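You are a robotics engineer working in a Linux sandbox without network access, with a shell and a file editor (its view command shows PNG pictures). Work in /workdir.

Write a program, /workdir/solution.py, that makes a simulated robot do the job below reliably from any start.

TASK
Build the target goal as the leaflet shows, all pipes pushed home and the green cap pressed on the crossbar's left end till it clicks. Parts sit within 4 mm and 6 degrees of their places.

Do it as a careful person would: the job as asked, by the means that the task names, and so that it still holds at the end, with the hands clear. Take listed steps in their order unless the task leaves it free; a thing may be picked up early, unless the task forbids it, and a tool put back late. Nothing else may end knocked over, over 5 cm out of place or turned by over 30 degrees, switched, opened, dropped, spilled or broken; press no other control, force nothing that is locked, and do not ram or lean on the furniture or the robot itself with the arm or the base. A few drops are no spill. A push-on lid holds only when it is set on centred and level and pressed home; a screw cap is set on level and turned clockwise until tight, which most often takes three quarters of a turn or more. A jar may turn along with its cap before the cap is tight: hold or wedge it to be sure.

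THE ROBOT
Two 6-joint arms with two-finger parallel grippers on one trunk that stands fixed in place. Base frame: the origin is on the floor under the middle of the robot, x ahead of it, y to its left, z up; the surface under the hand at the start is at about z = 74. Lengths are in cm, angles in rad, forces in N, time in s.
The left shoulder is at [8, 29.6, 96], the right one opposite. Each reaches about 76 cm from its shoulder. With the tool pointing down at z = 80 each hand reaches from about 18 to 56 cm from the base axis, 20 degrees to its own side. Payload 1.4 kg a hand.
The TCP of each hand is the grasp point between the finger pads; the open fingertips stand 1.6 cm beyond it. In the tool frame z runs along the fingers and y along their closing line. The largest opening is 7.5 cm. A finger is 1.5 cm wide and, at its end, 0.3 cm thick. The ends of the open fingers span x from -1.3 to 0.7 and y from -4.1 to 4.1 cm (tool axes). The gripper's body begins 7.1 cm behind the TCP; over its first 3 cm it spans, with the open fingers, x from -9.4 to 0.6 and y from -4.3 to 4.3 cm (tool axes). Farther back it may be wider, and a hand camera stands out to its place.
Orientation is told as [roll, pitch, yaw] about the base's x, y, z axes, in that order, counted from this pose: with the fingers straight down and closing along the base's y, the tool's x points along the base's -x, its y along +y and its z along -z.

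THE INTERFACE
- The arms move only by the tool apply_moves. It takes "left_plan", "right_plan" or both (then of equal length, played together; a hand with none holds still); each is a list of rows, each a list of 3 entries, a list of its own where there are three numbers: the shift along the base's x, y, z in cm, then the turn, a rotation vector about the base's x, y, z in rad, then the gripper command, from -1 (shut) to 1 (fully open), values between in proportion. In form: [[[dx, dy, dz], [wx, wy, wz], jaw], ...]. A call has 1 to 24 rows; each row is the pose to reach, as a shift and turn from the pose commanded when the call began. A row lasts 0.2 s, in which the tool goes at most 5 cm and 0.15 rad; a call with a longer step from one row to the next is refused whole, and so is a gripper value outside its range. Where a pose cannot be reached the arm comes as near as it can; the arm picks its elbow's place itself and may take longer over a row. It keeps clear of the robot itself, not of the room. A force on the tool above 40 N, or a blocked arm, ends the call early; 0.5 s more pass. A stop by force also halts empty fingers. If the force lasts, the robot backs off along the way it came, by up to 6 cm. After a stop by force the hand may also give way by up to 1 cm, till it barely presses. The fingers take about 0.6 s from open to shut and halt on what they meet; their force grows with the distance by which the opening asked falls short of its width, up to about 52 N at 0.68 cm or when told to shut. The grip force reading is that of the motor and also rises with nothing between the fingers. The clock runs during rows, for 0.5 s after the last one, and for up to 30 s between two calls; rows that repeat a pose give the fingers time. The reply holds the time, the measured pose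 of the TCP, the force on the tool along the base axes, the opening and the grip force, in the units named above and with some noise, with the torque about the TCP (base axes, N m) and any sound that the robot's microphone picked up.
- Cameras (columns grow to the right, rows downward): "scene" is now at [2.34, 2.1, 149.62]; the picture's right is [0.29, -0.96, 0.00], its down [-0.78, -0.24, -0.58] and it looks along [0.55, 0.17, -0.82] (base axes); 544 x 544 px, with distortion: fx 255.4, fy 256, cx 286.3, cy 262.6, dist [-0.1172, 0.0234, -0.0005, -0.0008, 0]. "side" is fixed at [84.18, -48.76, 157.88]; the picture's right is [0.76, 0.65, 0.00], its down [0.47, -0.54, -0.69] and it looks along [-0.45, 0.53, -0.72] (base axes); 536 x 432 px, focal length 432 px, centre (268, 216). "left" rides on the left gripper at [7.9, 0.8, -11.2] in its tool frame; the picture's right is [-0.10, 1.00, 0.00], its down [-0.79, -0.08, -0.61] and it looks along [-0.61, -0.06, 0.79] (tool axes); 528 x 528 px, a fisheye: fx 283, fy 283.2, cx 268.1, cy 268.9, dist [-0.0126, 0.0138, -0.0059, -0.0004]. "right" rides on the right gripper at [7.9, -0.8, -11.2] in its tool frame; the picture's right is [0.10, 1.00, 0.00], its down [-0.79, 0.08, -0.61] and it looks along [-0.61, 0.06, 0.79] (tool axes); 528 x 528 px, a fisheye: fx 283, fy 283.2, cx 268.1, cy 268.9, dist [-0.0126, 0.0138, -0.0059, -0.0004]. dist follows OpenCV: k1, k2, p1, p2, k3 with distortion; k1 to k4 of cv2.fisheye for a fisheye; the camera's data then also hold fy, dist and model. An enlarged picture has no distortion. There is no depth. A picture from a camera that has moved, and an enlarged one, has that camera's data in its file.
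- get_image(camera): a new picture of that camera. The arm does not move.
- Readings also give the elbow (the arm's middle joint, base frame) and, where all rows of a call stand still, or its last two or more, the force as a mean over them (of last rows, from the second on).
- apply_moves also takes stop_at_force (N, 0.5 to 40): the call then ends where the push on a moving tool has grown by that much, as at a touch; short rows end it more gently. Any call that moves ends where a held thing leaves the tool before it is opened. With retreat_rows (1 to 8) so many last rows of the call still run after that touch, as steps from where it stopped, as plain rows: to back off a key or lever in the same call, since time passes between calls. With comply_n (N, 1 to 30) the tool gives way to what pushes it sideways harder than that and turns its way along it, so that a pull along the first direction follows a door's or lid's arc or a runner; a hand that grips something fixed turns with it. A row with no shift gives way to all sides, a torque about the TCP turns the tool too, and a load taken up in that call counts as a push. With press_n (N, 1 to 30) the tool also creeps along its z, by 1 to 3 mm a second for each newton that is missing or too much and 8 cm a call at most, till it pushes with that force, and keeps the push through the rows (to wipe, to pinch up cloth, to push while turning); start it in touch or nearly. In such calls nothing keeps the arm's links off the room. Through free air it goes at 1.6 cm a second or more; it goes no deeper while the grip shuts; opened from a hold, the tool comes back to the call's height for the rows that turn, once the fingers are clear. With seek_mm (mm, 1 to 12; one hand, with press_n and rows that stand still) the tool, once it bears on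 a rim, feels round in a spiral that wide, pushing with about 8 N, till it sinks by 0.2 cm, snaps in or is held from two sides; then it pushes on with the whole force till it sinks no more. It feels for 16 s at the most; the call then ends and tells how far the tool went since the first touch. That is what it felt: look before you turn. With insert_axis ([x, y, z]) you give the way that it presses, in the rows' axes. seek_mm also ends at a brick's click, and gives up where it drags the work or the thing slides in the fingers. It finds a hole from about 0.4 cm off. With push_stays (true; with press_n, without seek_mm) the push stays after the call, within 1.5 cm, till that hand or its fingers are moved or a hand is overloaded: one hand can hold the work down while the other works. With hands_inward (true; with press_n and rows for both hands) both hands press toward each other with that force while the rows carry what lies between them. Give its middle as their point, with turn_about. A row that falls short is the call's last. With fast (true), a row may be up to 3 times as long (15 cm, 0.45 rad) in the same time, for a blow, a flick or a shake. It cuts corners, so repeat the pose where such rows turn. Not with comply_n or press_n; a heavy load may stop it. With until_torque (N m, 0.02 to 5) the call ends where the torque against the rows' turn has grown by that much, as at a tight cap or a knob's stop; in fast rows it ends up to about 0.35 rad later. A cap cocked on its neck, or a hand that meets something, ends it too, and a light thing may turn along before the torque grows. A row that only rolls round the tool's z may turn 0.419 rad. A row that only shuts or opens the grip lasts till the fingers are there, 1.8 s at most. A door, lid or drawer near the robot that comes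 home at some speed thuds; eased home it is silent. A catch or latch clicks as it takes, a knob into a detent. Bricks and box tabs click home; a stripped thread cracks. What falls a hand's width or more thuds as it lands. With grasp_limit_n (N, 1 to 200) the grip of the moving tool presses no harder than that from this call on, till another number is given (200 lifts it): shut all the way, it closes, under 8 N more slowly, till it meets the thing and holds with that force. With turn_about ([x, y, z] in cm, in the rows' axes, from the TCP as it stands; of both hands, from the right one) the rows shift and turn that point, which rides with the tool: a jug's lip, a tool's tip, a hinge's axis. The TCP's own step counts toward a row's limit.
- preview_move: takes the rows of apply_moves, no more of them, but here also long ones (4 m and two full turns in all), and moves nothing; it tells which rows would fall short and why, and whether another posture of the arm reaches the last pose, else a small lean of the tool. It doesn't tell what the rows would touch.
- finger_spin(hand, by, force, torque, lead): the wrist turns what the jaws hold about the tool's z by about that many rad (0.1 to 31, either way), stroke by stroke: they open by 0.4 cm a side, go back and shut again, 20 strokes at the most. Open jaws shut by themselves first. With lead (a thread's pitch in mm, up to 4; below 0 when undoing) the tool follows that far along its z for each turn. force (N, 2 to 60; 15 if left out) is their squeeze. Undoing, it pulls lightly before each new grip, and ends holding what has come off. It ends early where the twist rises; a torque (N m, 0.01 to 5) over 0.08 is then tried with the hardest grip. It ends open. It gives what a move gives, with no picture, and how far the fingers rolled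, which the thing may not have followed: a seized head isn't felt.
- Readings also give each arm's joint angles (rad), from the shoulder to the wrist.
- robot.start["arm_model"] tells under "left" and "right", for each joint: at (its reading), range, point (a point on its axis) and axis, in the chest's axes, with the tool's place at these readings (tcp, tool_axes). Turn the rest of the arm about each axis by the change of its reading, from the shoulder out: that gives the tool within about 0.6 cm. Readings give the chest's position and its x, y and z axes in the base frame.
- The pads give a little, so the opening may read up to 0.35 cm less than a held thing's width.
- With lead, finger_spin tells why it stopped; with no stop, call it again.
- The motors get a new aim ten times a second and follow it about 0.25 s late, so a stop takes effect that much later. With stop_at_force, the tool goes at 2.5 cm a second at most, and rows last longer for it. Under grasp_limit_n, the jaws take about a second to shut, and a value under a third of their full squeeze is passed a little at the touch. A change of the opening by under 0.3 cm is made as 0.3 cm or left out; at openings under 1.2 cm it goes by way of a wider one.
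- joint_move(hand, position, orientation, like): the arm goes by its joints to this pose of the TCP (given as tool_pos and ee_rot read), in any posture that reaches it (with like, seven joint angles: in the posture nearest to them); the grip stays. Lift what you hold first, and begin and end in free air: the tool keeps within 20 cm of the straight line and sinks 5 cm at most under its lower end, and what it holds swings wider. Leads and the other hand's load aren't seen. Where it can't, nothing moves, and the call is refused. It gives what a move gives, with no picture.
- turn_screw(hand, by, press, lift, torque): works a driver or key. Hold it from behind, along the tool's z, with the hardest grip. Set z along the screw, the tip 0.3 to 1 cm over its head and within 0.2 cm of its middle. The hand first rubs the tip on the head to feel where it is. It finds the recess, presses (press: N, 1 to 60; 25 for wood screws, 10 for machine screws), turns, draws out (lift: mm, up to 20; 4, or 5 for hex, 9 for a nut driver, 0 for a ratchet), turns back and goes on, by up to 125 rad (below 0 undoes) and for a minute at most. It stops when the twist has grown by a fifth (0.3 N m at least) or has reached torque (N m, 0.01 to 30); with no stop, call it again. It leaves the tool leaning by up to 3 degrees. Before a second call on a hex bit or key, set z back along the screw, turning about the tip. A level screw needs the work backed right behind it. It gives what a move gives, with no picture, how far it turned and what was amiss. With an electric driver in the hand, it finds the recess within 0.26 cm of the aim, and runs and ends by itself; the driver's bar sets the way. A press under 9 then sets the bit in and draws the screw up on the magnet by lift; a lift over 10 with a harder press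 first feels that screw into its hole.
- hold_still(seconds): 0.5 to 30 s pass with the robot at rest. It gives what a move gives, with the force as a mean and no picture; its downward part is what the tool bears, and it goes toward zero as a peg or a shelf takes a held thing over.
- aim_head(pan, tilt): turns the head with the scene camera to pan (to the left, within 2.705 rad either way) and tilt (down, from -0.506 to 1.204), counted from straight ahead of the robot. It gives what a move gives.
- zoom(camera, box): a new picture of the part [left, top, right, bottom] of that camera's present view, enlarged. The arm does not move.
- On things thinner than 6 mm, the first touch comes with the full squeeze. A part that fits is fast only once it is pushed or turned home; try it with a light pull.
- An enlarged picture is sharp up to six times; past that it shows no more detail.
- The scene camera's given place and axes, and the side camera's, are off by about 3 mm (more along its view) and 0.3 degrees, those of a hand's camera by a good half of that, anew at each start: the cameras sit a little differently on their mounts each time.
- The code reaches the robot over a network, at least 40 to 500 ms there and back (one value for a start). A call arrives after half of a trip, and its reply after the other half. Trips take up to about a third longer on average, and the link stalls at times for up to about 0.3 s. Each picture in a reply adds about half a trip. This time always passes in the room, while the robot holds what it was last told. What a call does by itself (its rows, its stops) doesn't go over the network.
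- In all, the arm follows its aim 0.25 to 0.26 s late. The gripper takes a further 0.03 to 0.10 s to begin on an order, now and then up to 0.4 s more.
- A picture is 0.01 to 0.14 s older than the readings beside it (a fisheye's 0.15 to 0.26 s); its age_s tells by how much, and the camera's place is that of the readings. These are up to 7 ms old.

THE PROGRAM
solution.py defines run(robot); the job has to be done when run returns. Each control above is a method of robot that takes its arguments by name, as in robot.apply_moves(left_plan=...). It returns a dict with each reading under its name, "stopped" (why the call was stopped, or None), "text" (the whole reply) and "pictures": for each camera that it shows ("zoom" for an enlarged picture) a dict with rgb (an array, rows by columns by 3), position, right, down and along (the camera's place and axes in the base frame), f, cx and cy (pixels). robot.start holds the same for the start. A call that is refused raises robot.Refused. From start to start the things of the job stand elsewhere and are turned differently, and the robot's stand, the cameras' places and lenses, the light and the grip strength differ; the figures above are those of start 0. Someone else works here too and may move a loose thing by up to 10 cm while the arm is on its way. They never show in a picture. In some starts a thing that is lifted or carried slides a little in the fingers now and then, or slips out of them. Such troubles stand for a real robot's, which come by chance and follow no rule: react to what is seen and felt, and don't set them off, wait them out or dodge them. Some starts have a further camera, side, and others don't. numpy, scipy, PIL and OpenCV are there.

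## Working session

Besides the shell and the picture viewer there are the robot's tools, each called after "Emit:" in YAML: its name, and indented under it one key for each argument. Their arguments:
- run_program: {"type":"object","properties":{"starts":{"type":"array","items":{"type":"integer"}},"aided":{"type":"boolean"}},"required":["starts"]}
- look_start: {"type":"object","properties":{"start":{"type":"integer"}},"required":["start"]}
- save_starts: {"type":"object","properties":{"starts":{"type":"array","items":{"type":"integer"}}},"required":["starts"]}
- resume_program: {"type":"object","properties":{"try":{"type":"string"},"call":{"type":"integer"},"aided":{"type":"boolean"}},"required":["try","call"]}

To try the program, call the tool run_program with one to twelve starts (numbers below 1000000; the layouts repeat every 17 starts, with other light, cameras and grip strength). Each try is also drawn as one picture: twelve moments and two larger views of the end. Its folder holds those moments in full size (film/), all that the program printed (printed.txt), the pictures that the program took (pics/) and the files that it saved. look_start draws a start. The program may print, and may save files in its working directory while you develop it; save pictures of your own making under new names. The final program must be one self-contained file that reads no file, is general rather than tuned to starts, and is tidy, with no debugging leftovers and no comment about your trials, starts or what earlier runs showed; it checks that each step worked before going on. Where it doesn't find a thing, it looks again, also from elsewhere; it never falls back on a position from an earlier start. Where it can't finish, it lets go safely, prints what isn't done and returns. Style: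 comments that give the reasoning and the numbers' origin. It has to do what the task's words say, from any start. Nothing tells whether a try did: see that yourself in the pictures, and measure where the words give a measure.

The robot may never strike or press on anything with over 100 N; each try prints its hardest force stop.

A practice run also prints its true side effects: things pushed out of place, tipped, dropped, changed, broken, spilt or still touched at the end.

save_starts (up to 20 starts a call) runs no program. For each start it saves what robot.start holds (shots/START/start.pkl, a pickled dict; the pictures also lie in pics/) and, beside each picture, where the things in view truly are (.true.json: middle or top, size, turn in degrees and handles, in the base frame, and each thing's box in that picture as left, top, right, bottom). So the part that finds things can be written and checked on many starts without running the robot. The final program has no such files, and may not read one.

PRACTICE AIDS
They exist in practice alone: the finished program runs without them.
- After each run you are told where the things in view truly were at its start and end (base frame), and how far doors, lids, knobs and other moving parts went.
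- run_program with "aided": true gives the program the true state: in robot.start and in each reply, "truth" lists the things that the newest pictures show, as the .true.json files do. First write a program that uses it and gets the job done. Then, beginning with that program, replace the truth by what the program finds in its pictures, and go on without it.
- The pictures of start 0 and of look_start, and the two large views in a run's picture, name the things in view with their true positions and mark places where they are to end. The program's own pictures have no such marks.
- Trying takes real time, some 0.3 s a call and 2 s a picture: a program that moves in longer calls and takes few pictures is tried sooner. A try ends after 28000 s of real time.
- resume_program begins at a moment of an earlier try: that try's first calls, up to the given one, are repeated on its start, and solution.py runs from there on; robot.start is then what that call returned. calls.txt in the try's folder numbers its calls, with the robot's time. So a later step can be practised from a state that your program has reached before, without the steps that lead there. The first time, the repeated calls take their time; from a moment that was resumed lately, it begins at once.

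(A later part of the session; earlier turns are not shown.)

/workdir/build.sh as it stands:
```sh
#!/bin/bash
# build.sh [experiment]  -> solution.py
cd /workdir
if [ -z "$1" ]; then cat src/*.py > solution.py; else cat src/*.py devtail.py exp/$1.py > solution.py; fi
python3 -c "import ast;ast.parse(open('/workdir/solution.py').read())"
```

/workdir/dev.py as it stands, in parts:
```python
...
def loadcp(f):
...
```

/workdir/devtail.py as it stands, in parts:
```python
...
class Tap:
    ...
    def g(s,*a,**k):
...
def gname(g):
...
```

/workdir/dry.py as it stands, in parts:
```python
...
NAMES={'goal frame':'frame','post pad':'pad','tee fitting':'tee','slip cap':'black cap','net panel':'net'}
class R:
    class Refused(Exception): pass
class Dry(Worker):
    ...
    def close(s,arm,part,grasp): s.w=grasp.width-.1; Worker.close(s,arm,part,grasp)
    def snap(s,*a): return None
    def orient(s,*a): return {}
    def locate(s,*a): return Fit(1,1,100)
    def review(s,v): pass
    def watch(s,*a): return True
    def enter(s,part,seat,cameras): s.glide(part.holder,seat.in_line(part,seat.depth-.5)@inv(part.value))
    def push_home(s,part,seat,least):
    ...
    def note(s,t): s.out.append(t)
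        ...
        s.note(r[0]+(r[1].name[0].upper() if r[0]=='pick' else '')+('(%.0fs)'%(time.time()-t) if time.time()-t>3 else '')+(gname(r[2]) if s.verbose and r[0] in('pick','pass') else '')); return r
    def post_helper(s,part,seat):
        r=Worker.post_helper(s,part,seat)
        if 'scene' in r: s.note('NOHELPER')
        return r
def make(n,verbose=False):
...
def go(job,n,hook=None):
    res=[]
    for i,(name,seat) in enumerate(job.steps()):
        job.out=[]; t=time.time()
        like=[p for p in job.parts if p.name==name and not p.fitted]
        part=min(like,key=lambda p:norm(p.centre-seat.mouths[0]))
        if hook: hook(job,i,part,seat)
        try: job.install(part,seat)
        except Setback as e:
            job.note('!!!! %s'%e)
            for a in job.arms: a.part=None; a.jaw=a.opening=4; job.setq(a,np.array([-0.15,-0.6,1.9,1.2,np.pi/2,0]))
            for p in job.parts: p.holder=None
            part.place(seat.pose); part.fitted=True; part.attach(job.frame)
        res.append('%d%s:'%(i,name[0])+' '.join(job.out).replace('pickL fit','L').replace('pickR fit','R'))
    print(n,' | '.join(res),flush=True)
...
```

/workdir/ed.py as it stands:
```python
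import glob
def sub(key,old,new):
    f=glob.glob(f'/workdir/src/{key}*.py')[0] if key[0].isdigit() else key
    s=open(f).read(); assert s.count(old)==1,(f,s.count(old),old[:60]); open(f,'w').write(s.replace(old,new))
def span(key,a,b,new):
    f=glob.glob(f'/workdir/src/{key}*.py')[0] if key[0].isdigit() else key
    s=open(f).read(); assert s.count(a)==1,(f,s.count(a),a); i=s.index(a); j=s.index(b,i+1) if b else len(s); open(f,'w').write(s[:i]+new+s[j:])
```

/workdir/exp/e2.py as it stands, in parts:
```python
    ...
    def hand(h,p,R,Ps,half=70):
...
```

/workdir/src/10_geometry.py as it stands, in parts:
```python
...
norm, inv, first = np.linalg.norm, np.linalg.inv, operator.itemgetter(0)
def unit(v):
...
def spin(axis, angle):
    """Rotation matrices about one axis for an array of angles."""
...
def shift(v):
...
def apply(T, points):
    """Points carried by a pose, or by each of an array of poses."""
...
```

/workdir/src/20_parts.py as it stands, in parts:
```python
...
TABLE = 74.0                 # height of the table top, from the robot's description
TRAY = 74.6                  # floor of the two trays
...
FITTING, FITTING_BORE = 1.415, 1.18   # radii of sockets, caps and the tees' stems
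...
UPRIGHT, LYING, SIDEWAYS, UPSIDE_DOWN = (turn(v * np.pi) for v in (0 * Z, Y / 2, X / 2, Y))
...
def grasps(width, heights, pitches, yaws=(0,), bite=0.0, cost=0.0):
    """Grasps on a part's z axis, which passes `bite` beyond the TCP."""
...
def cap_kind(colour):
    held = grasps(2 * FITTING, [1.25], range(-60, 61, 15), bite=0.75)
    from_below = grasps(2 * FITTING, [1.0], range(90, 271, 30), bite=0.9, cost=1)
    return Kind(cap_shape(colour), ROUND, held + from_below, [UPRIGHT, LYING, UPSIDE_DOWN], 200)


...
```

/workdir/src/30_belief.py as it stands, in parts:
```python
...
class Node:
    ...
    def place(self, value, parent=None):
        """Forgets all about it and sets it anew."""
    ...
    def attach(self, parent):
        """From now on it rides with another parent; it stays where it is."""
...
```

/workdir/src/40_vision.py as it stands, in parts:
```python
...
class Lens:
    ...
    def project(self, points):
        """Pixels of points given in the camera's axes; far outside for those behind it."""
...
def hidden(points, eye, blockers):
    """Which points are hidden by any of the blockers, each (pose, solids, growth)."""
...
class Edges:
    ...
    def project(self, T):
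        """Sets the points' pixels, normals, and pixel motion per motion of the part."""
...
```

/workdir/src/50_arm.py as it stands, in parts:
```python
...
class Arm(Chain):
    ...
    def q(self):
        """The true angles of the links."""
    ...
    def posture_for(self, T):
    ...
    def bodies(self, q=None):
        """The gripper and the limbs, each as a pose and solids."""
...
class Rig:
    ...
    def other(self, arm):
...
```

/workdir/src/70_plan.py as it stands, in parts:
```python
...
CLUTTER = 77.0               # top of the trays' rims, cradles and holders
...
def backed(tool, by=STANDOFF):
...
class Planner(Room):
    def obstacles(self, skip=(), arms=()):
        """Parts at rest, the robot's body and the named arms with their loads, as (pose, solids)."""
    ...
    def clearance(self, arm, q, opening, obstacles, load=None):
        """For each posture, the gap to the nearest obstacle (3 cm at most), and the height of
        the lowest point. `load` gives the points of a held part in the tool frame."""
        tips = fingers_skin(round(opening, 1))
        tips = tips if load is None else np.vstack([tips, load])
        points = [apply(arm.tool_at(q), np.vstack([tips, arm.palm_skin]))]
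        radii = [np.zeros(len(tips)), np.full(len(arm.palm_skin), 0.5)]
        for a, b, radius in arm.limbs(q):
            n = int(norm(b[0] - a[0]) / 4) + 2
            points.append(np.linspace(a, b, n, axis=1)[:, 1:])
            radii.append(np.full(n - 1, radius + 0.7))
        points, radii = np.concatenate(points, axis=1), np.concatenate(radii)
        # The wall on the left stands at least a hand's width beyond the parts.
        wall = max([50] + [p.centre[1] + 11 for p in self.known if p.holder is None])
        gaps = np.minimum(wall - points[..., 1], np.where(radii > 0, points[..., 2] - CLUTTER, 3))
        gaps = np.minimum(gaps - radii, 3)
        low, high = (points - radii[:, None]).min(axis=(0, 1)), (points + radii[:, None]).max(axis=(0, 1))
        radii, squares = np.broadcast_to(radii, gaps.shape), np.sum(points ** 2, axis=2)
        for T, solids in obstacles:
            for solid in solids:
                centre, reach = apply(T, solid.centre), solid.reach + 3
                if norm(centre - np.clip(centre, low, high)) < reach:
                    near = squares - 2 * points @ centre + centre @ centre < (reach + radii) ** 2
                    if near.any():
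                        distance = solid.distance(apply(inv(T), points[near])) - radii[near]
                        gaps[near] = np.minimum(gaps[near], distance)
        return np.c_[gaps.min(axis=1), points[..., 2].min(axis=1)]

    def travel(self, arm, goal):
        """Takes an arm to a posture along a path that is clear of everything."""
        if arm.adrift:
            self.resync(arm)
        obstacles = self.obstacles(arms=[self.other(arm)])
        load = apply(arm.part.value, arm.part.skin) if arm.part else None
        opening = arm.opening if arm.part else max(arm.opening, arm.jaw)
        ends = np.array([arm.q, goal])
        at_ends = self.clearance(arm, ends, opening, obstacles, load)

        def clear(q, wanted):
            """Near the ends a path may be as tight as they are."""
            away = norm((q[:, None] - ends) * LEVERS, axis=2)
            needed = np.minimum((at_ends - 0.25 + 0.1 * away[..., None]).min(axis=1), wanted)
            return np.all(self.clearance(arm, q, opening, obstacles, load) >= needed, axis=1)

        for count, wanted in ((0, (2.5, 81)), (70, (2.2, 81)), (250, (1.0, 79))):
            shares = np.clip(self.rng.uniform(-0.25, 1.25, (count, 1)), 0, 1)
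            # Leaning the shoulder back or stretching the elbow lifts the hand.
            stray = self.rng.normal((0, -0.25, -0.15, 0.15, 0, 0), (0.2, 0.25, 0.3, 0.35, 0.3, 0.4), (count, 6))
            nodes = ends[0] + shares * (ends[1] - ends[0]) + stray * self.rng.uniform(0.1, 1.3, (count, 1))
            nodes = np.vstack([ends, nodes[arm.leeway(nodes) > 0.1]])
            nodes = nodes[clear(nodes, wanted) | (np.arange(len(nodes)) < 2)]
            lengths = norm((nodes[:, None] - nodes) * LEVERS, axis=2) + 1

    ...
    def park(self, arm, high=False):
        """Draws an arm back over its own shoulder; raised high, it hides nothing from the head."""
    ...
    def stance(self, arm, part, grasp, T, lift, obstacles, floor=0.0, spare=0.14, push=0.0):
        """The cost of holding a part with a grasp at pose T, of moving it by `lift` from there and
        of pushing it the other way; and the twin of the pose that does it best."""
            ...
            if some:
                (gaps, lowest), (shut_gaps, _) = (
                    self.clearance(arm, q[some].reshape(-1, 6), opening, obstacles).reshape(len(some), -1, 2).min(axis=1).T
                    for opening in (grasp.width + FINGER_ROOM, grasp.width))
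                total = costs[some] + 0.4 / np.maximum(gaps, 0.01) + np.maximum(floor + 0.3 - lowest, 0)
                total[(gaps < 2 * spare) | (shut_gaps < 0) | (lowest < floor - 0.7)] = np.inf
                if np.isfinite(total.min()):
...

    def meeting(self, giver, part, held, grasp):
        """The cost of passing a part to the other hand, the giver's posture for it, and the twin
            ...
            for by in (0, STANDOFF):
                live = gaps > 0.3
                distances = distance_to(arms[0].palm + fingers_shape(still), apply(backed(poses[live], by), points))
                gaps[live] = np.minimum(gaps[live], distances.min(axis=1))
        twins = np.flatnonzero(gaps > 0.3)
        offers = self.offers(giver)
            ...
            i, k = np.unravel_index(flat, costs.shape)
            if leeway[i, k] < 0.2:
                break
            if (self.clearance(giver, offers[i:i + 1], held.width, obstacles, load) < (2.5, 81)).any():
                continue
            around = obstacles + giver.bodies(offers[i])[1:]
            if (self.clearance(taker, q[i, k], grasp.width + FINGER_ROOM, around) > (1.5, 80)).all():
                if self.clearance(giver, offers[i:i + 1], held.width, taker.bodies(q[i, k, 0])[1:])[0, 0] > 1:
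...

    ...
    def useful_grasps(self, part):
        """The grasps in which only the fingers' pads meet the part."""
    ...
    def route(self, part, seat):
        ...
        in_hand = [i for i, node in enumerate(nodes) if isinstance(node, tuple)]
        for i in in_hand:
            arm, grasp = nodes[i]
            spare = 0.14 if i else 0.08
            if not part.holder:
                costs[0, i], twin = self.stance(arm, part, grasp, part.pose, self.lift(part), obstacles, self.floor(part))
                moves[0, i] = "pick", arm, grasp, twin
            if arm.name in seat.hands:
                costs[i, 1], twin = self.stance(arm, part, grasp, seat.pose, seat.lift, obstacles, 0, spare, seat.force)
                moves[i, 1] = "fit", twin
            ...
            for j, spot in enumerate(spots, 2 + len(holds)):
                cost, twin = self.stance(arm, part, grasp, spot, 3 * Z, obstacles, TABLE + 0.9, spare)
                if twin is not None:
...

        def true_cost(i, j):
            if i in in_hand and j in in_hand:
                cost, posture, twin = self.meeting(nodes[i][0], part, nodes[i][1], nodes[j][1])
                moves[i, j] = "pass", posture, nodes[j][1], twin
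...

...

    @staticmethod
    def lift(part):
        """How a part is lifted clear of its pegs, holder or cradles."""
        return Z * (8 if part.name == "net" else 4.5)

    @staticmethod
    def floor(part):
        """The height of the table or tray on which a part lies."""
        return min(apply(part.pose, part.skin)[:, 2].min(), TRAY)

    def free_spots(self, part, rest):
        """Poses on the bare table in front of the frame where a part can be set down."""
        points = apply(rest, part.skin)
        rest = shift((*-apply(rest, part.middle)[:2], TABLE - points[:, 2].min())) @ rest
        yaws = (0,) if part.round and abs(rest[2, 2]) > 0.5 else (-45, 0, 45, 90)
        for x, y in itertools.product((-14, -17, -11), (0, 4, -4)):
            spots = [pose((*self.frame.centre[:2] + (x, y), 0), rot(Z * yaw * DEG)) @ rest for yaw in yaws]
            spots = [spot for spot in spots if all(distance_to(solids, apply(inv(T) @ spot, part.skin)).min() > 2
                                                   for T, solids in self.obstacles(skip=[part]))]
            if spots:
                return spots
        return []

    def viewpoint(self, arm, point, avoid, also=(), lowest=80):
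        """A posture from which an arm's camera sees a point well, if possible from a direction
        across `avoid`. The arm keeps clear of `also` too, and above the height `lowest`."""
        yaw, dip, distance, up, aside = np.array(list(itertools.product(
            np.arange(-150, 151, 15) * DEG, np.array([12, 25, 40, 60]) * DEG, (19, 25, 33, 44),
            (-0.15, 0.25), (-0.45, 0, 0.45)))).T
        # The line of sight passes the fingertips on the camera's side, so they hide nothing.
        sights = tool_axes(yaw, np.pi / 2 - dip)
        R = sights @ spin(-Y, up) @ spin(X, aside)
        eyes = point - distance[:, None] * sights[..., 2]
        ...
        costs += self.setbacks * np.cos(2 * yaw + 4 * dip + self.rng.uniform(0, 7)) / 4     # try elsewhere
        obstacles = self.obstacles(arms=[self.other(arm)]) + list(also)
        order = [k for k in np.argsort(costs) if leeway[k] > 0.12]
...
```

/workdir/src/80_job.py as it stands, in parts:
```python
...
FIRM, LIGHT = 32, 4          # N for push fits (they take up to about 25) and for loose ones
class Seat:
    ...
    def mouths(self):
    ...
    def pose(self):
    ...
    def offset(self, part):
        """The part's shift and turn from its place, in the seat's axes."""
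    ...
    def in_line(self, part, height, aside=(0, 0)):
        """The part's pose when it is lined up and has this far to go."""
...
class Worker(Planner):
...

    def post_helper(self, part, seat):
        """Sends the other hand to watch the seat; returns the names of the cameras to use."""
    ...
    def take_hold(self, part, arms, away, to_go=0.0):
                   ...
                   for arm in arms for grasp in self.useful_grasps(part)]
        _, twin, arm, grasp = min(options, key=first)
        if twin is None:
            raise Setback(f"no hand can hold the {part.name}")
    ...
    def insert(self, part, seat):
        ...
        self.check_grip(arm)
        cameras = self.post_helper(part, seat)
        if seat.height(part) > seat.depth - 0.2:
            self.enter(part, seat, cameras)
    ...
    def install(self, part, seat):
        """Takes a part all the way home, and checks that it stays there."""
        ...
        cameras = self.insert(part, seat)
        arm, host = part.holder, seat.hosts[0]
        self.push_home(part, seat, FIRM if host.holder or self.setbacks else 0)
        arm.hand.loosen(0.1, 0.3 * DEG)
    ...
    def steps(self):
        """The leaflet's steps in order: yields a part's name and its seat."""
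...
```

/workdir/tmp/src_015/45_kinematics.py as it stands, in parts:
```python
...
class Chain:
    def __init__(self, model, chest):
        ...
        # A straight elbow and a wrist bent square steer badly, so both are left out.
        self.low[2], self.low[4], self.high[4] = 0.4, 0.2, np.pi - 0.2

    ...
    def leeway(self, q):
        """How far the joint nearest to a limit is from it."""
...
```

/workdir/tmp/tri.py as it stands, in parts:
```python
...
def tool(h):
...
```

```bash
cd /workdir && cat >> dry.py <<'EOF'
def upto(n,k,verbose=False):
    job=make(n,verbose)
    for i,(name,seat) in enumerate(job.steps()):
        part=min([p for p in job.parts if p.name==name and not p.fitted],key=lambda p:norm(p.centre-seat.mouths[0]))
        if i==k: return job,part,seat
        part.place(seat.pose); part.fitted=True; part.attach(job.frame)
EOF
python3 - <<'EOF'
from ed import *
sub('20','[1.25], range(-60, 61, 15)','[1.25], range(-90, 91, 15)')
sub('20','range(90, 271, 30), bite=0.9','range(120, 241, 30), bite=0.9')
EOF
cat > tmp/a3.py <<'EOF'
from dry import *
job,part,seat=upto(10,11,True)
try: job.install(part,seat)
except Setback as e: print(e,job.out,seat.offset(part))
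for n in range(17):
    job,part,seat=upto(n,15); ob=job.obstacles(skip=[part])
    G=job.useful_grasps(part)
    if n==0: print([int(round(np.degrees(np.arctan2(g.tool[0,2],-g.tool[2,2])))) for g in G])
    f=lambda c:' '.join('%3.1f'%x if np.isfinite(x) else ' - ' for x in c)
    sp=job.free_spots(part,UPRIGHT)
    print('%2d'%n,'fit',f([job.stance(job.left,part,g,seat.pose,seat.lift,ob,0,.14,FIRM)[0] for g in G[:13]]),'spotL',f([job.stance(job.left,part,g,sp[0],3*Z,ob,TABLE+.9)[0] for g in G[:13]]) if sp else None)
EOF
python3 - < tmp/a3.py
```

```text
[-90, -75, -60, -45, -30, -15, 0, 15, 30, 45, 60, 75, 90, 120, 150, 180, -150, -120]
 0 fit 1.8 1.7 1.6 1.9  -   -   -   -   -   -  1.5 1.6 1.9 spotL  -   -   -   -   -  1.3  -   -  1.4  -   -   -   - 
 1 fit 1.9 1.7 1.5 1.4 1.5  -   -   -  1.3 1.4 1.8 2.3  -  spotL  -   -   -   -   -  1.5 1.6  -  1.4  -   -   -   - 
 2 fit 1.9 1.6 1.6 1.9  -   -   -   -  1.4 1.4 1.5 1.7 2.0 spotL  -   -   -   -   -   -   -   -   -   -   -   -   - 
 3 fit 1.8 1.7 1.6 1.9  -   -   -   -  1.6 1.4 1.5 1.7 1.9 spotL  -   -   -   -   -  1.7  -   -  1.4  -   -   -   - 
 4 fit 1.9 1.7 1.5 1.3 1.4  -   -   -  1.3 1.4 1.7 2.2 2.5 spotL  -   -   -   -   -  1.8 1.8  -  1.4  -   -   -   - 
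 5 fit 2.0 1.8 1.5 1.4 1.3 1.6  -   -   -   -   -   -   -  spotL  -   -   -   -   -  2.0 1.4 2.3  -   -   -   -   - 
 6 fit 1.8 1.6 1.5 1.4 1.7  -   -   -  1.4 1.4 1.6 1.9 2.3 spotL  -   -   -   -   -  1.5 1.8  -  1.4  -   -   -   - 
 7 fit 1.8 1.6 1.5 1.4 1.6  -   -   -  1.3 1.4 1.5 1.7 2.0 spotL  -   -   -   -   -  1.8  -   -  1.4  -   -   -   - 
 8 fit 1.8 1.6 1.5 1.5 2.0  -   -   -  1.4 1.4 1.6 1.8 2.5 spotL  -   -   -   -   -  1.5  -   -  1.4  -   -   -   - 
 9 fit 1.8 1.6 1.5 1.4 1.6  -   -   -  1.3 1.3 1.5 1.8 2.1 spotL  -   -   -   -   -  1.7 1.9  -  1.3  -   -   -   - 
10 fit 1.8 1.6 1.5 1.5  -   -   -   -  1.4 1.4 1.6 1.8 2.3 spotL  -   -   -   -   -  1.5  -   -  1.4  -   -   -   - 
11 fit 1.9 1.6 1.5 1.4 2.0  -   -   -  1.4 1.4 1.6 1.8  -  spotL  -   -   -   -   -  1.5 2.3  -  1.5  -   -   -   - 
12 fit 2.0 1.9  -   -   -   -   -   -   -   -   -  1.7 1.7 spotL  -   -   -   -   -  2.1  -   -  1.5  -   -   -   - 
13 fit 1.8 1.7 1.5 1.8  -   -   -   -  1.4 1.4 1.5 1.7 2.0 spotL  -   -   -   -   -   -   -   -  1.5  -   -   -   - 
14 fit 1.8 1.8 1.8  -   -   -   -   -   -  1.5 1.6 1.6 1.8 spotL  -   -   -   -   -  1.3  -   -  1.5  -   -   -   - 
15 fit 1.8 1.7 1.6 1.8  -   -   -   -  1.4 1.4 1.5 1.7 2.0 spotL  -   -   -   -   -  1.4  -   -  1.5  -   -   -   - 
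16 fit 1.8 1.6 1.5 1.4 1.6  -   -   -  1.3 1.3 1.6 1.8 2.1 spotL  -   -   -   -   -  1.7 1.9  -  1.3  -   -   -   - 
```

```bash
cd /workdir && cat > tmp/e3.py <<'EOF'
from ed import *
span('80','    def post_helper(self, part, seat):','    def enter','''    @staticmethod
    def sweep(part, seat, force):
        """The bodies of an arm that has a part home, and where its command lies when it pushes.
        The robot refuses a command that would bring the arms together, even if it is only a push."""
        arm = part.holder
        home = arm.posture_for(seat.in_line(part, 0) @ inv(part.value))
        strain = arm.strain(home, -force * seat.pose[:3, 2], seat.pose[:3, 3])
        return [body for share in (0, 0.5, 1) for body in arm.bodies(home + share * strain)]

    def post_helper(self, part, seat, force):
        """Sends the other hand to watch the seat; returns the names of the cameras to use."""
        arm, helper, mouth = part.holder, self.other(part.holder), seat.mouths[0]
        if helper.part:
            return [arm.name, "scene"]
        if helper is self.right:
            mouth = seat.mouths[-1]
        posture = self.viewpoint(helper, mouth, mouth - arm.camera.pose[:3, 3], self.sweep(part, seat, force))
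        if posture is None:
            self.park(helper)
            return [arm.name, "scene"]
        self.travel(helper, posture)
        self.orient(self.snap(helper.name), self.known)
        return [arm.name, helper.name]

''')
sub('80','''        cameras = self.post_helper(part, seat)
''','''        cameras = self.post_helper(part, seat, LIGHT)
''')
sub('80','''        arm, host = part.holder, seat.hosts[0]
''','''        arm, helper, host = part.holder, self.other(part.holder), seat.hosts[0]
        if self.clearance(helper, helper.q[None], helper.jaw, self.sweep(part, seat, seat.force))[0, 0] < 1.8:
            cameras = self.post_helper(part, seat, seat.force)
''')
sub('80','''        _, twin, arm, grasp = min(options, key=first)
''','''        # A grasp near the outer end leaves the most room, also for the other hand.
        _, twin, arm, grasp = min(options, key=lambda o: o[0] - 0.1 * apply(home, o[3].tool[:3, 3] * Z) @ away)
''')
sub('70','''        yaw, dip, distance, up, aside = np.array(''','''        yaw, dip, distance, up, aside, roll = np.array(''')
sub('70','''(-0.15, 0.25), (-0.45, 0, 0.45)))).T''','''(-0.25, 0.1), (-0.45, 0, 0.45), (-1.2, 0, 1.2)))).T''')
sub('70','R = sights @ spin(-Y, up)','R = sights @ spin(Z, roll) @ spin(-Y, up)')
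sub('70','def meeting(self, giver, part, held, grasp):','def meeting(self, giver, part, held, grasp, spare):')
sub('70','live = gaps > 0.3','live = gaps > 2 * spare')
sub('70','np.flatnonzero(gaps > 0.3)','np.flatnonzero(gaps > 2 * spare)')
sub('70','leeway[i, k] < 0.2','leeway[i, k] < spare + 0.06')
sub('70','nodes[i][1], nodes[j][1])','nodes[i][1], nodes[j][1], spare(i))')
sub('70','''            spare = 0.14 if i else 0.08
''','')
sub('70','0, spare, seat.force','0, spare(i), seat.force')
sub('70','TABLE + 0.9, spare)','TABLE + 0.9, spare(i))')
sub('70','''        for i in in_hand:
            arm, grasp = nodes[i]''','''
        def spare(i):
            """A planned grasp needs more to spare than the present one, as it won't come out exactly."""
            return 0.14 if i else 0.07

        for i in in_hand:
            arm, grasp = nodes[i]''')
sub('dry.py','''    def post_helper(s,part,seat):
        r=Worker.post_helper(s,part,seat)
        if 'scene' in r: s.note('NOHELPER')
''','''    def post_helper(s,part,seat,force):
        t=time.time(); r=Worker.post_helper(s,part,seat,force)
        h=s.other(part.holder); m=seat.mouths[-1 if h is s.right else 0]; d=m-(s.scene if 'scene' in r else h.camera).pose[:3,3]
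        s.note(('NO' if 'scene' in r else '')+'%d/%d'%(norm(d),np.degrees(np.arccos(abs(unit(d)@unit(m-part.holder.camera.pose[:3,3])))))+('(%ds)'%(time.time()-t) if time.time()-t>3 else ''))
''')
EOF
python3 - < tmp/e3.py; python3 - <<'EOF'
from dev import *
job=loadcp('runs/016_start15/cp_0231.pkl')
for up in(-.45,-.25,-.15,0.1,.25,.4):
    R=spin(-Y,up); print(up,job.lenses['left'].project((R.T@Z)@job.left.camera.value[:3,:3]))
print(job.lenses['left'].project(apply(inv(job.left.camera.value),(0.6,0,1.6))))
EOF
```

```text
-0.45 [279.772 208.765]
-0.25 [274.72  152.487]
-0.15 [272.02  124.426]
0.1 [264.726  54.426]
0.25 [259.941  12.512]
0.4 [254.814 -29.143]
[267.455 229.185]
```

```bash
cd /workdir && python3 - <<'EOF'
from ed import *
sub('70','(-0.25, 0.1), (-0.45','(-0.3, 0.05), (-0.45')
EOF
cat > dry.sh <<'EOF'
cd /workdir; (python3 - 0 1 2 3 4 5 6 7 < dry.py > tmp/d1.txt 2>&1 & python3 - 8 9 10 11 12 13 14 15 16 < dry.py > tmp/d2.txt 2>&1; wait); cat tmp/d1.txt tmp/d2.txt | sed -e 's/pick//g' -e 's/ fit//g' -e 's/ | /|/g' -e 's/ pass/>/g' -e 's/ \(1[0-9]\|2[0-9]\)\/[6-9][0-9]//g' -e 's/|[0-9]*\([a-z]\):/|\1/g' -e 's/ zl.*//'
EOF
time bash dry.sh
```

```text
0 0s:L NO92/33|sL>|nR>|bR put L|bR>>|yL|oR 25/37|bR 32/58|lL 43/66|lL|pL|pL|tL 18/48|tL|cL>|gR> NO74/62 GAP[3.0, 3.0, 3.0] lee0.80/0.22
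1 0s:L 32/68|sL>|nR|bR put L|bR|yR 25/19|oR|bR 33/58|lL|lL|pL NO66/24|pL|tR|tL|cR|gR>> put L NO66/49 GAP[3.0, 3.0, 3.0] lee0.19/0.27
2 0s:L 25/58|sL|nR|bR|bR|yR 24/29|oR|bR 33/58|lL>|lL|pL|pL|tR|tR|cL>|gR>>> NO64/64 GAP[3.0, 3.0, 3.0] lee0.93/0.18
3 0s:R|sL>|nR|bR>>|bR 19/53|yR 25/24|oR 33/51|bR 25/52|lL|lR 33/59|pL|pR|tR|tR|cL>|gR> NO69/63 GAP[3.0, 3.0, 3.0] lee0.80/0.17
4 0s:L|sR NO86/28|nR|bR|bR 19/52|yR 19/27|oR|bR 25/52|lR|lL|pL|pL|tR|tR|cL(3s)> 18/51|gR> NO66/54 GAP[3.0, 3.0, 3.0] lee1.15/0.14
5 0s:L|sL|nR|bR|bR|yR 24/20|oR|bR 33/82|lL>|lL>|pL|pL|tR|tR put R|cR|gR>>> NO61/53 GAP[3.0, 3.0, 3.0] lee0.84/0.22
6 0s:L|sL>|nR>|bR put L|bR|yR 25/17|oR|bR 24/53|lR|lL|pL NO68/26|pL|tR|tR|cR|gR>>> NO67/55 GAP[3.0, 3.0, 3.0] lee1.06/0.17
7 0s:L>|sL>|nR|bR>>|bR>>|yR 32/28|oR 25/18|bR 25/53 24/54|lL 33/57|lR 33/53|pL|pL put R|tR put L|tR 19/42|cL>|g!!!! no way to bring the green cap to its place
8 0s:L|sL>|nR|bR put L|bR|yR 25/26|oR 33/40|bR 24/51|lL 32/68|lR 33/56|pL|pL|tR|tR|cL>|g!!!! no way to bring the green cap to its place
9 0s:L>|sL>|nR|bR>>|bR|yR 25/19|oR 25/19|bR 25/55|lL|lR 33/54|pL|pL|tR|tR 19/42|cL>|gR> NO72/53 GAP[3.0, 3.0, 1.6] lee1.00/0.28
10 0s:L|sL>|nR|bR put L|bR|yR 25/25|oR 24/39|bR 24/50|lL 33/68|lR 33/55|pL|pL !!!! the pad is not home|tR|tR|cL> 25/58|gR> NO67/58 GAP[3.0, 3.0, 3.0] lee0.99/0.16
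11 0s:L|sL>|nR>|bR put L|bR|yR 24/31|oR|bR 25/52|lR|lL|pL|pL|tR|tR|cR|gR put L NO67/58 GAP[3.0, 3.0, 3.0] lee0.17/0.15
12 0s:L|sL>|nR|bR>>|bR|yL>>|oR 25/34|bR 25/55|lL|lL|pL|pL|tL 18/51|tR|cL>|g!!!! no way to bring the green cap to its place
13 0s:L|sL>|nR|bR|bR|yR 24/26|oR|bR 32/55|lR|lL|pL|pL|tR|tR|cR|gR put L NO66/57 GAP[3.0, 3.0, 3.0] lee0.16/0.44
14 0s:L 33/68|sL>|nR|bR put L|bR 32/82|yR 25/23 NO86/38|oR 33/67|bR 33/57|lL 44/66|lL|pL NO70/29|pL|tL|tR|cL>|g!!!! no way to bring the green cap to its place
15 0s:L 24/56|sR 25/57|nR|bR put L|bR 18/56|yR 24/26|oR|bR 25/57|lL|lL|pL NO67/25|pL|tR|tR put R|cL>|gR> NO68/63 GAP[3.0, 3.0, 3.0] lee0.88/0.33
16 0s:L>|sL>|nR|bR>>|bR put R|yR 25/19|oR 25/19|bR 25/55|lL|lR 33/54|pL|pL|tR|tR 19/42|cL>|gR> NO72/53 GAP[3.0, 3.0, 1.6] lee1.00/0.28
real	5m15.576s
user	10m7.253s
sys	0m0.516s
```

```bash
cd /workdir && cat > tmp/a4.py <<'EOF'
from dry import *
for n in (7,8,12,14):
    job,part,seat=upto(n,15); ob=job.obstacles(skip=[part]); arm=job.right
    for g in job.useful_grasps(part)[:13]:
        tools=part.pose@part.kind.twins@g.tool
        q=arm.posture_for(np.stack([tools,shift(4.5*Z)@tools,backed(tools)],1)); lee=arm.leeway(q).min(axis=1); k=lee.argmax()
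        if lee[k]>-.15: print(n,gname(g),lee[k].round(2),q[k,0].round(2),job.clearance(arm,q[k],g.width+1.8,ob).min(axis=0),job.clearance(arm,q[k],g.width+1.8,[]).min(axis=0))
job,part,seat=upto(6,5,True)
f=job.post_helper
def ph(*a):
    r=f(*a); print(job.out,seat.mouths,job.right.camera.pose[:3,3],job.left.camera.pose[:3,3],job.right.hand.pose,job.left.hand.pose); return r
job.post_helper=ph; job.install(part,seat)
EOF
python3 - < tmp/a4.py
```

```text
7 at[-0.7  0.   1.5] z[ 0.9  0.  -0.5] x[-0.5  0.  -0.9] w2.8 0.42 [-0.05  1.38  0.82 -0.11  1.53 -0.03] [-5.002 72.498] [-5.002 72.498]
7 at[-0.8  0.   1.3] z[ 1.   0.  -0.3] x[-0.3  0.  -1. ] w2.8 0.69 [-0.06  1.37  1.11 -0.64  1.52 -0.01] [-9.193 68.307] [-9.193 68.307]
7 at[-0.8  0.   1. ] z[ 1.  0. -0.] x[-0.  0. -1.] w2.8 0.44 [ 0.1   1.61  0.86 -0.9   2.2   0.  ] [-12.912  64.588] [-12.912  64.588]
8 at[0.5 0.  1.8] z[-0.9  0.  -0.5] x[-0.5  0.   0.9] w2.8 -0.0 [ 0.26  1.6   0.53  0.59  2.56 -2.06] [-6.292 71.208] [-6.292 71.208]
8 at[-0.7  0.   1.6] z[ 0.7  0.  -0.7] x[-0.7  0.  -0.7] w2.8 0.81 [-0.01  1.09  1.23  0.03  1.56 -0.01] [-0.854 74.154] [-0.854 74.154]
8 at[-0.7  0.   1.5] z[ 0.9  0.  -0.5] x[-0.5  0.  -0.9] w2.8 1.0 [ 0.06  1.06  1.52 -0.46  1.85  0.16] [-4.995 72.505] [-4.995 72.505]
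8 at[-0.8  0.   1.3] z[ 1.   0.  -0.3] x[-0.3  0.  -1. ] w2.8 0.65 [-0.17  1.18  1.53 -0.8   0.9  -0.21] [-9.192 68.308] [-9.192 68.308]
8 at[-0.8  0.   1. ] z[ 1.  0. -0.] x[-0.  0. -1.] w2.8 0.27 [ 0.23  1.44  1.28 -1.15  2.59  0.  ] [-12.916  64.584] [-12.916  64.584]
12 at[0.5 0.  1.8] z[-0.9  0.  -0.5] x[-0.5  0.   0.9] w2.8 -0.04 [ 0.5   1.62  0.5   0.57  2.55 -2.1 ] [-6.292 71.208] [-6.292 71.208]
12 at[-0.7  0.   1.6] z[ 0.7  0.  -0.7] x[-0.7  0.  -0.7] w2.8 0.75 [ 0.23  1.12  1.17  0.06  1.55 -0.02] [-0.872 74.154] [-0.872 74.154]
12 at[-0.7  0.   1.5] z[ 0.9  0.  -0.5] x[-0.5  0.  -0.9] w2.8 0.98 [ 0.29  1.08  1.48 -0.44  1.82  0.15] [-4.998 72.502] [-4.998 72.502]
12 at[-0.8  0.   1.3] z[ 1.   0.  -0.3] x[-0.3  0.  -1. ] w2.8 0.64 [ 0.38  1.19  1.51 -0.81  2.19  0.19] [-9.182 68.318] [-9.182 68.318]
12 at[-0.8  0.   1. ] z[ 1.  0. -0.] x[-0.  0. -1.] w2.8 0.3 [ 0.47  1.45  1.25 -1.13  2.56  0.  ] [-12.894  64.606] [-12.894  64.606]
14 at[0.4 0.  1.9] z[-0.7  0.  -0.7] x[-0.7  0.   0.7] w2.8 -0.04 [ 0.39  1.41  0.76  0.61  2.28 -2.1 ] [-3.205 74.295] [-3.205 74.295]
14 at[0.2 0.  2. ] z[-0.5  0.  -0.9] x[-0.9  0.   0.5] w2.8 -0.09 [-0.01  1.41  0.59  0.86  1.12  2.15] [-0.052 74.414] [-0.052 74.414]
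14 at[-0.7  0.   1.6] z[ 0.7  0.  -0.7] x[-0.7  0.  -0.7] w2.8 0.82 [ 0.14  1.09  1.24  0.03  1.49 -0.08] [-0.845 74.154] [-0.845 74.154]
14 at[-0.7  0.   1.5] z[ 0.9  0.  -0.5] x[-0.5  0.  -0.9] w2.8 0.97 [ 0.21  1.05  1.55 -0.49  1.75  0.1 ] [-4.985 72.515] [-4.985 72.515]
14 at[-0.8  0.   1.3] z[ 1.   0.  -0.3] x[-0.3  0.  -1. ] w2.8 0.56 [ 0.3   1.16  1.6  -0.88  2.11  0.16] [-9.18 68.32] [-9.18 68.32]
14 at[-0.8  0.   1. ] z[ 1.  0. -0.] x[-0.  0. -1.] w2.8 0.21 [ 0.39  1.41  1.38 -1.21  2.48  0.  ] [-12.903  64.597] [-12.903  64.597]
['pickRat[-0.1  0.   4.9] z[ 0.7  0.  -0.7] x[-0.7  0.  -0.7] w5.4', 'fit', '44/17'] [[46.638  1.013 76.15 ]] [32.902  0.745 85.912] [ 8.119 11.334 94.745] [[-0.707  0.035  0.707 46.496]
 [ 0.025  0.999 -0.025  1.018]
 [-0.707 -0.    -0.707 83.509]
 [ 0.     0.     0.     1.   ]] [[-0.649  0.259  0.716 20.965]
 [ 0.174  0.966 -0.192  7.132]
 [-0.741 -0.    -0.672 93.104]
 [ 0.     0.     0.     1.   ]]
```

```bash
cd /workdir && cat > tmp/a5.py <<'EOF'
from dry import *
import dev
job,part,seat=upto(6,5,True)
h=dev.hidden; n=[0]
def hh(marks,eye,b):
    r=h(marks,eye,b); n[0]+=1
    if n[0]%12==1 and n[0]<200:
        names=[([p.name for p in job.parts if p.solids is x[1]]+['arm%d'%len(x[1])])[0]+str(h(marks,eye,[x]).astype(int)) for x in b if h(marks,eye,[x]).any()]
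        print(eye,names)
    return r
dev.hidden=hh
job.install(part,seat); print(n)
EOF
python3 - < tmp/a5.py
```

```text
[46.638 30.921 90.096] ['arm7[0 0 0 1]', 'arm7[0 0 0 1]']
[46.638 30.921 90.096] ['arm7[0 0 0 1]', 'arm7[0 0 0 1]']
[38.897 29.902 90.096] ['arm7[0 0 0 1]', 'arm7[0 0 0 1]']
[31.684 26.915 90.096] ['frame[0 0 1 0]', 'arm7[0 0 0 1]', 'arm7[1 0 0 1]']
[37.062 17.599 92.22 ] ['arm7[0 0 0 1]', 'arm7[1 0 0 1]', 'arm7[1 0 1 1]']
[33.998 22.906 97.362] ['arm7[0 0 0 1]', 'arm7[1 0 0 1]', 'arm7[1 0 1 1]']
[26.699 35.548 94.745] ['frame[0 0 1 0]', 'arm7[0 0 0 1]', 'arm7[1 0 0 1]']
[33.998 22.906 97.362] ['arm7[0 0 0 1]', 'arm7[1 0 0 1]', 'arm7[1 0 1 1]']
[ 29.785  30.204 104.433] ['arm7[0 0 0 1]', 'arm7[1 0 0 1]', 'arm7[1 0 1 1]']
[28.762 18.889 97.362] ['arm7[1 0 0 1]', 'arm7[1 0 1 1]']
[18.44  29.211 94.745] ['frame[1 1 1 0]', 'arm7[1 0 0 1]']
[ 22.804  24.847 104.433] ['arm7[1 0 0 1]', 'arm7[1 0 1 1]']
[ 22.804  24.847 104.433] ['arm7[1 0 0 1]', 'arm7[1 0 1 1]']
[ 31.081  16.57  114.255] ['arm7[1 0 0 1]', 'arm7[1 1 1 1]', 'arm7[1 1 1 1]', 'arm5[0 0 0 1]', 'arm7[1 1 1 1]', 'arm5[1 0 0 1]']
[160]
```

```bash
cd /workdir && cat > tmp/e4.py <<'EOF'
from ed import *
span('70','''        obstacles = self.obstacles(arms=[self.other(arm)]) + list(also)''','        return None\n\n','''        obstacles = self.obstacles(arms=[self.other(arm)])
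        order = [k for k in np.argsort(costs) if leeway[k] > 0.12]
        for some in (order[k:k + 30] for k in range(0, len(order), 30)):
            for k, room in zip(some, self.clearance(arm, q[some], arm.jaw, [*obstacles, *also])):
                # The point lies within a part, so test the sight of places just in front of it.
                marks = point + np.array([(0, 0, -3.5), (1, 1.3, -3.5), (1, -1.3, -3.5), (-1.5, 0, -3.5)]) @ sights[k].T
                if (room > (2.4, lowest, lowest)).all() and not hidden(marks, eyes[k], [(*o, 0.2) for o in obstacles]).any():
                    return q[k]
''')
sub('70','''        """For each posture, the gap to the nearest obstacle (3 cm at most), and the height of
        the lowest point. `load` gives the points of a held part in the tool frame."""''','''        """For each posture: the gap to the nearest obstacle (3 cm at most), the lowest height of fingers
        and load, and that of the rest. `load` gives the points of a held part in the tool frame."""''')
sub('70','''        gaps = np.minimum(wall - points[..., 1], np.where(radii > 0, points[..., 2] - CLUTTER, 3))
        gaps = np.minimum(gaps - radii, 3)
''','''        gaps, heights = np.minimum(wall - points[..., 1] - radii, 3), points[..., 2] - radii
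''')
sub('70','''np.c_[gaps.min(axis=1), points[..., 2].min(axis=1)]''','''np.c_[gaps.min(axis=1), heights[:, :len(tips)].min(axis=1), heights[:, len(tips):].min(axis=1)]''')
sub('70','((0, (2.5, 81)), (70, (2.2, 81)), (250, (1.0, 79)))','((0, (2.5, 81, 81)), (70, (2.2, 81, 80)), (250, (1.0, 79, 78)))')
sub('70','(gaps, lowest), (shut_gaps, _) = (','(gaps, tips, body), (shut_gaps, *_) = (')
sub('70','''np.maximum(floor + 0.3 - lowest, 0)
                total[(gaps < 2 * spare) | (shut_gaps < 0) | (lowest < floor - 0.7)] = np.inf''','''np.maximum(floor + 0.3 - tips, 0)
                total += 3 * np.maximum(CLUTTER + 1 - body, 0) ** 2
                total[(gaps < 2 * spare) | (shut_gaps < 0) | (tips < floor - 0.7) | (body < TRAY - 0.3)] = np.inf''')
sub('70','< (2.5, 81)).any()','< (2.5, 81, 81)).any()')
sub('70','> (1.5, 80)).all()','> (1.5, 80, 80)).all()')
sub('20','''    from_below = grasps(2 * FITTING, [1.0]''','''    held += grasps(2 * FITTING, [1.4], (37, 42, 47, 50, 53), bite=1.05, cost=0.5)     # at full stretch
    from_below = grasps(2 * FITTING, [1.0]''')
sub('dry.py','''        if hook: hook(job,i,part,seat)
''','''        if hook: hook(job,i,part,seat)
        if ONLY and i not in ONLY: part.place(seat.pose); part.fitted=True; part.attach(job.frame); continue
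''')
sub('dry.py','class R:','ONLY=eval(os.environ.get("ONLY","()"))\nclass R:')
EOF
python3 - < tmp/e4.py; tail -5 src/70_plan.py; time ONLY='(5,11,15)' bash dry.sh
```

```text
                if (room > (2.4, lowest, lowest)).all() and not hidden(marks, eyes[k], [(*o, 0.2) for o in obstacles]).any():
                    return q[k]
        return None


Traceback (most recent call last):
  File "<stdin>", line 71, in <module>
  File "<stdin>", line 62, in go
  File "/workdir/src/80_job.py", line 369, in install
    cameras = self.insert(part, seat)
  File "/workdir/src/80_job.py", line 340, in insert
    self.bring(part, seat)
    ~~~~~~~~~~^^^^^^^^^^^^
  File "/workdir/src/80_job.py", line 191, in bring
    action, *details = self.route(part, seat)
                       ~~~~~~~~~~^^^^^^^^^^^^
  File "<stdin>", line 32, in route
  File "/workdir/src/70_plan.py", line 220, in route
    costs[i, 1], twin = self.stance(arm, part, grasp, seat.pose, seat.lift, obstacles, 0, spare(i), seat.force)
                        ~~~~~~~~~~~^^^^^^^^^^^^^^^^^^^^^^^^^^^^^^^^^^^^^^^^^^^^^^^^^^^^^^^^^^^^^^^^^^^^^^^^^^^^
  File "/workdir/src/70_plan.py", line 137, in stance
    (gaps, tips, body), (shut_gaps, *_) = (
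    ^^^^^^^^^^^^^^^^^^
ValueError: not enough values to unpack (expected 3, got 2)
Traceback (most recent call last):
  File "<stdin>", line 71, in <module>
  File "<stdin>", line 62, in go
  File "/workdir/src/80_job.py", line 369, in install
    cameras = self.insert(part, seat)
  File "/workdir/src/80_job.py", line 340, in insert
    self.bring(part, seat)
    ~~~~~~~~~~^^^^^^^^^^^^
  File "/workdir/src/80_job.py", line 191, in bring
    action, *details = self.route(part, seat)
                       ~~~~~~~~~~^^^^^^^^^^^^
  File "<stdin>", line 32, in route
  File "/workdir/src/70_plan.py", line 220, in route
    costs[i, 1], twin = self.stance(arm, part, grasp, seat.pose, seat.lift, obstacles, 0, spare(i), seat.force)
                        ~~~~~~~~~~~^^^^^^^^^^^^^^^^^^^^^^^^^^^^^^^^^^^^^^^^^^^^^^^^^^^^^^^^^^^^^^^^^^^^^^^^^^^^
  File "/workdir/src/70_plan.py", line 137, in stance
    (gaps, tips, body), (shut_gaps, *_) = (
    ^^^^^^^^^^^^^^^^^^
ValueError: not enough values to unpack (expected 3, got 2)
real	0m0.565s
user	0m0.975s
sys	0m0.124s
```

```bash
cd /workdir && sed -i 's/reshape(len(some), -1, 2)/reshape(len(some), -1, 3)/' src/70_plan.py; time ONLY='(5,11,15)' bash dry.sh 2>&1 | tail -20
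```

```text
0 5y:L|pL|gR !!!! no clear path for the left arm
1 5y:R 33/78|pL|gR put L NO66/47 GAP[3.0, 3.0, 3.0] lee0.20/0.27
2 5y:R 33/78|pL|gR !!!! no clear path for the left arm
3 5y:R 33/76|pR|gR> NO69/63 GAP[3.0, 3.0, 3.0] lee0.80/0.17
4 5y:R 33/86|pL|gR put L NO65/62 GAP[3.0, 3.0, 3.0] lee0.31/0.14
5 5y:R 32/79|pL|gR> NO61/53 GAP[3.0, 3.0, 3.0] lee0.84/0.22
6 5y:R 33/76|pL|gR put L NO67/48 GAP[3.0, 3.0, 3.0] lee0.18/0.16
7 5y:R|pL put R|g!!!! no way to bring the green cap to its place
8 5y:R 33/85|pL|gR !!!! no clear path for the left arm
9 5y:R 33/89|pL|gR put L NO72/47 GAP[3.0, 3.0, 3.0] lee0.20/0.27
10 5y:R 33/84|pL|gR put L NO67/59 GAP[3.0, 3.0, 3.0] lee0.16/0.15
11 5y:R 33/81|pL|gR !!!! no clear path for the left arm
12 5y:L>>|pL|gR> NO77/89 GAP[3.0, 3.0, 3.0] lee0.25/0.43
13 5y:R 32/85|pL|gR !!!! no clear path for the left arm
14 5y:R 33/82|pL|gR> NO70/79 GAP[3.0, 3.0, 3.0] lee0.54/0.34
15 5y:R 33/85|pL|gR !!!! no clear path for the left arm
16 5y:R 33/89|pL|gR put L NO71/47 GAP[3.0, 3.0, 3.0] lee0.20/0.27
real	1m4.118s
user	2m4.476s
sys	0m0.204s
```

```bash
cd /workdir && ONLY='(15,)' bash dry.sh 2>&1 | tail -20 | cut -c1-60; sed -i -e 's/for n in (7,8,12,14)/for n in (7,)/' -e 's/\[:13\]/[13:18]/' -e '/upto(6,5/,$d' tmp/a4.py; python3 - < tmp/a4.py
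```

```text
0 15g:R> NO74/62 GAP[3.0, 3.0, 3.0] lee0.80/0.22
1 15g:R put L NO66/47 GAP[3.0, 3.0, 3.0] lee0.20/0.27
2 15g:R> NO64/64 GAP[3.0, 3.0, 3.0] lee0.93/0.18
3 15g:R> NO69/63 GAP[3.0, 3.0, 3.0] lee0.80/0.17
4 15g:R put L NO65/62 GAP[3.0, 3.0, 3.0] lee0.31/0.14
5 15g:R> NO61/53 GAP[3.0, 3.0, 3.0] lee0.84/0.22
6 15g:R put L NO67/48 GAP[3.0, 3.0, 3.0] lee0.18/0.16
7 15g:!!!! no way to bring the green cap to its place
8 15g:R> NO66/70 GAP[3.0, 3.0, 3.0] lee0.87/0.15
9 15g:R put L NO72/47 GAP[3.0, 3.0, 3.0] lee0.20/0.27
10 15g:R put L NO67/59 GAP[3.0, 3.0, 3.0] lee0.16/0.15
11 15g:R put L NO66/58 GAP[3.0, 3.0, 3.0] lee0.16/0.15
12 15g:R> NO77/89 GAP[3.0, 3.0, 3.0] lee0.25/0.43
13 15g:R put L NO65/57 GAP[3.0, 3.0, 3.0] lee0.16/0.16
14 15g:R> NO70/79 GAP[3.0, 3.0, 3.0] lee0.54/0.34
15 15g:R> NO67/76 GAP[3.0, 3.0, 3.0] lee0.73/0.16
16 15g:R put L NO71/47 GAP[3.0, 3.0, 3.0] lee0.20/0.27
7 at[-1.   0.   1.9] z[ 0.8  0.  -0.6] x[-0.6  0.  -0.8] w2.8 0.12 [-0.05  1.48  0.52  0.22  1.53 -0.03] [ 0.972 74.49  74.367] [ 3.    74.49  74.367]
```

```bash
cd /workdir && python3 - <<'EOF'
from ed import *
sub('20','[1.4], (37, 42, 47, 50, 53), bite=1.05','[1.5], (37, 42, 46, 49, 51, 53, 55), bite=1.2')
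sub('45','= 0.4, 0.2, np.pi - 0.2','= 0.34, 0.2, np.pi - 0.2')
sub('70','obstacles, self.floor(part))','obstacles, self.floor(part), spare(0))')
sub('70','body < TRAY - 0.3','body < TABLE')
EOF
ONLY='(15,)' python3 - 7 8 < dry.py; ./build.sh f2
```

```text
7 15g:pickR pass fit NO74/52 GAP[3.0, 3.0, 0.4] lee0.95/0.22 zl[ 0.7  0.  -0.7] zr[ 0.4  0.7 -0.6]
8 15g:pickR pass fit NO66/70 GAP[3.0, 3.0, 3.0] lee0.87/0.15 zl[ 0.5 -0.3 -0.8] zr[ 0.2  0.9 -0.5]
```

Emit:
resume_program:
  try: "016_start15"
  call: 231
  aided: true

```text
start 15: the program ran to its end; ended at 749 s after 175 calls; force stops 0; side effects: none; picture: runs/018_start15/film.png
truly, at the start (base frame, cm): goal frame middle [44.0, -4.6, 76.9], turned -102.0 degrees; long pipe middle [26.3, 22.6, 76.9], turned -90.0 degrees; short pipe middle [44.8, 22.6, 76.9], turned -90.0 degrees; post pad middle [39.5, 40.4, 79.5], turned -161.0 degrees; tee fitting middle [21.8, -28.0, 77.3], turned -90.0 degrees; slip cap middle [36.3, -28.0, 75.7], turned -90.0 degrees; long pipe middle [26.3, 17.1, 76.9], turned -90.0 degrees; short pipe middle [44.8, 17.1, 76.9], turned -90.0 degrees; post pad middle [41.8, 33.5, 80.1], turned -90.0 degrees; tee fitting middle [29.3, -28.0, 77.3], turned -90.0 degrees; slip cap middle [42.3, -28.0, 75.7], turned -90.0 degrees; net panel middle [38.5, -52.9, 78.0], turned 1.0 degrees; yellow target middle [34.8, -36.5, 78.4], turned -90.0 degrees; blue target middle [44.8, -36.5, 80.4], turned -90.0 degrees; orange target middle [24.8, -36.5, 78.4], turned -90.0 degrees; crossbar middle [34.8, 28.1, 76.9], turned -90.0 degrees
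truly, at the end (base frame, cm): goal frame middle [44.0, -4.6, 76.9], turned -102.0 degrees; long pipe middle [35.5, -15.4, 85.4], turned 176.0 degrees; short pipe middle [44.8, 22.6, 76.9], turned -90.0 degrees; post pad middle [39.5, 40.4, 79.5], turned -161.0 degrees; tee fitting middle [35.5, -15.3, 94.2], turned -102.0 degrees; slip cap middle [36.3, -28.0, 75.7], turned -90.0 degrees; long pipe middle [40.8, 8.9, 85.4], turned -166.0 degrees; short pipe middle [44.8, 17.1, 76.9], turned -90.0 degrees; post pad middle [41.8, 33.5, 80.1], turned -90.0 degrees; tee fitting middle [40.7, 8.9, 94.2], turned -102.0 degrees; slip cap middle [42.3, -28.0, 75.7], turned -90.0 degrees; net panel middle [38.5, -52.9, 78.0], turned 1.0 degrees; yellow target middle [34.8, -36.5, 78.4], turned -90.0 degrees; blue target middle [44.8, -36.5, 80.4], turned -90.0 degrees; orange target middle [24.8, -36.5, 78.4], turned -90.0 degrees; crossbar middle [38.1, -3.3, 95.3], turned 168.0 degrees
```

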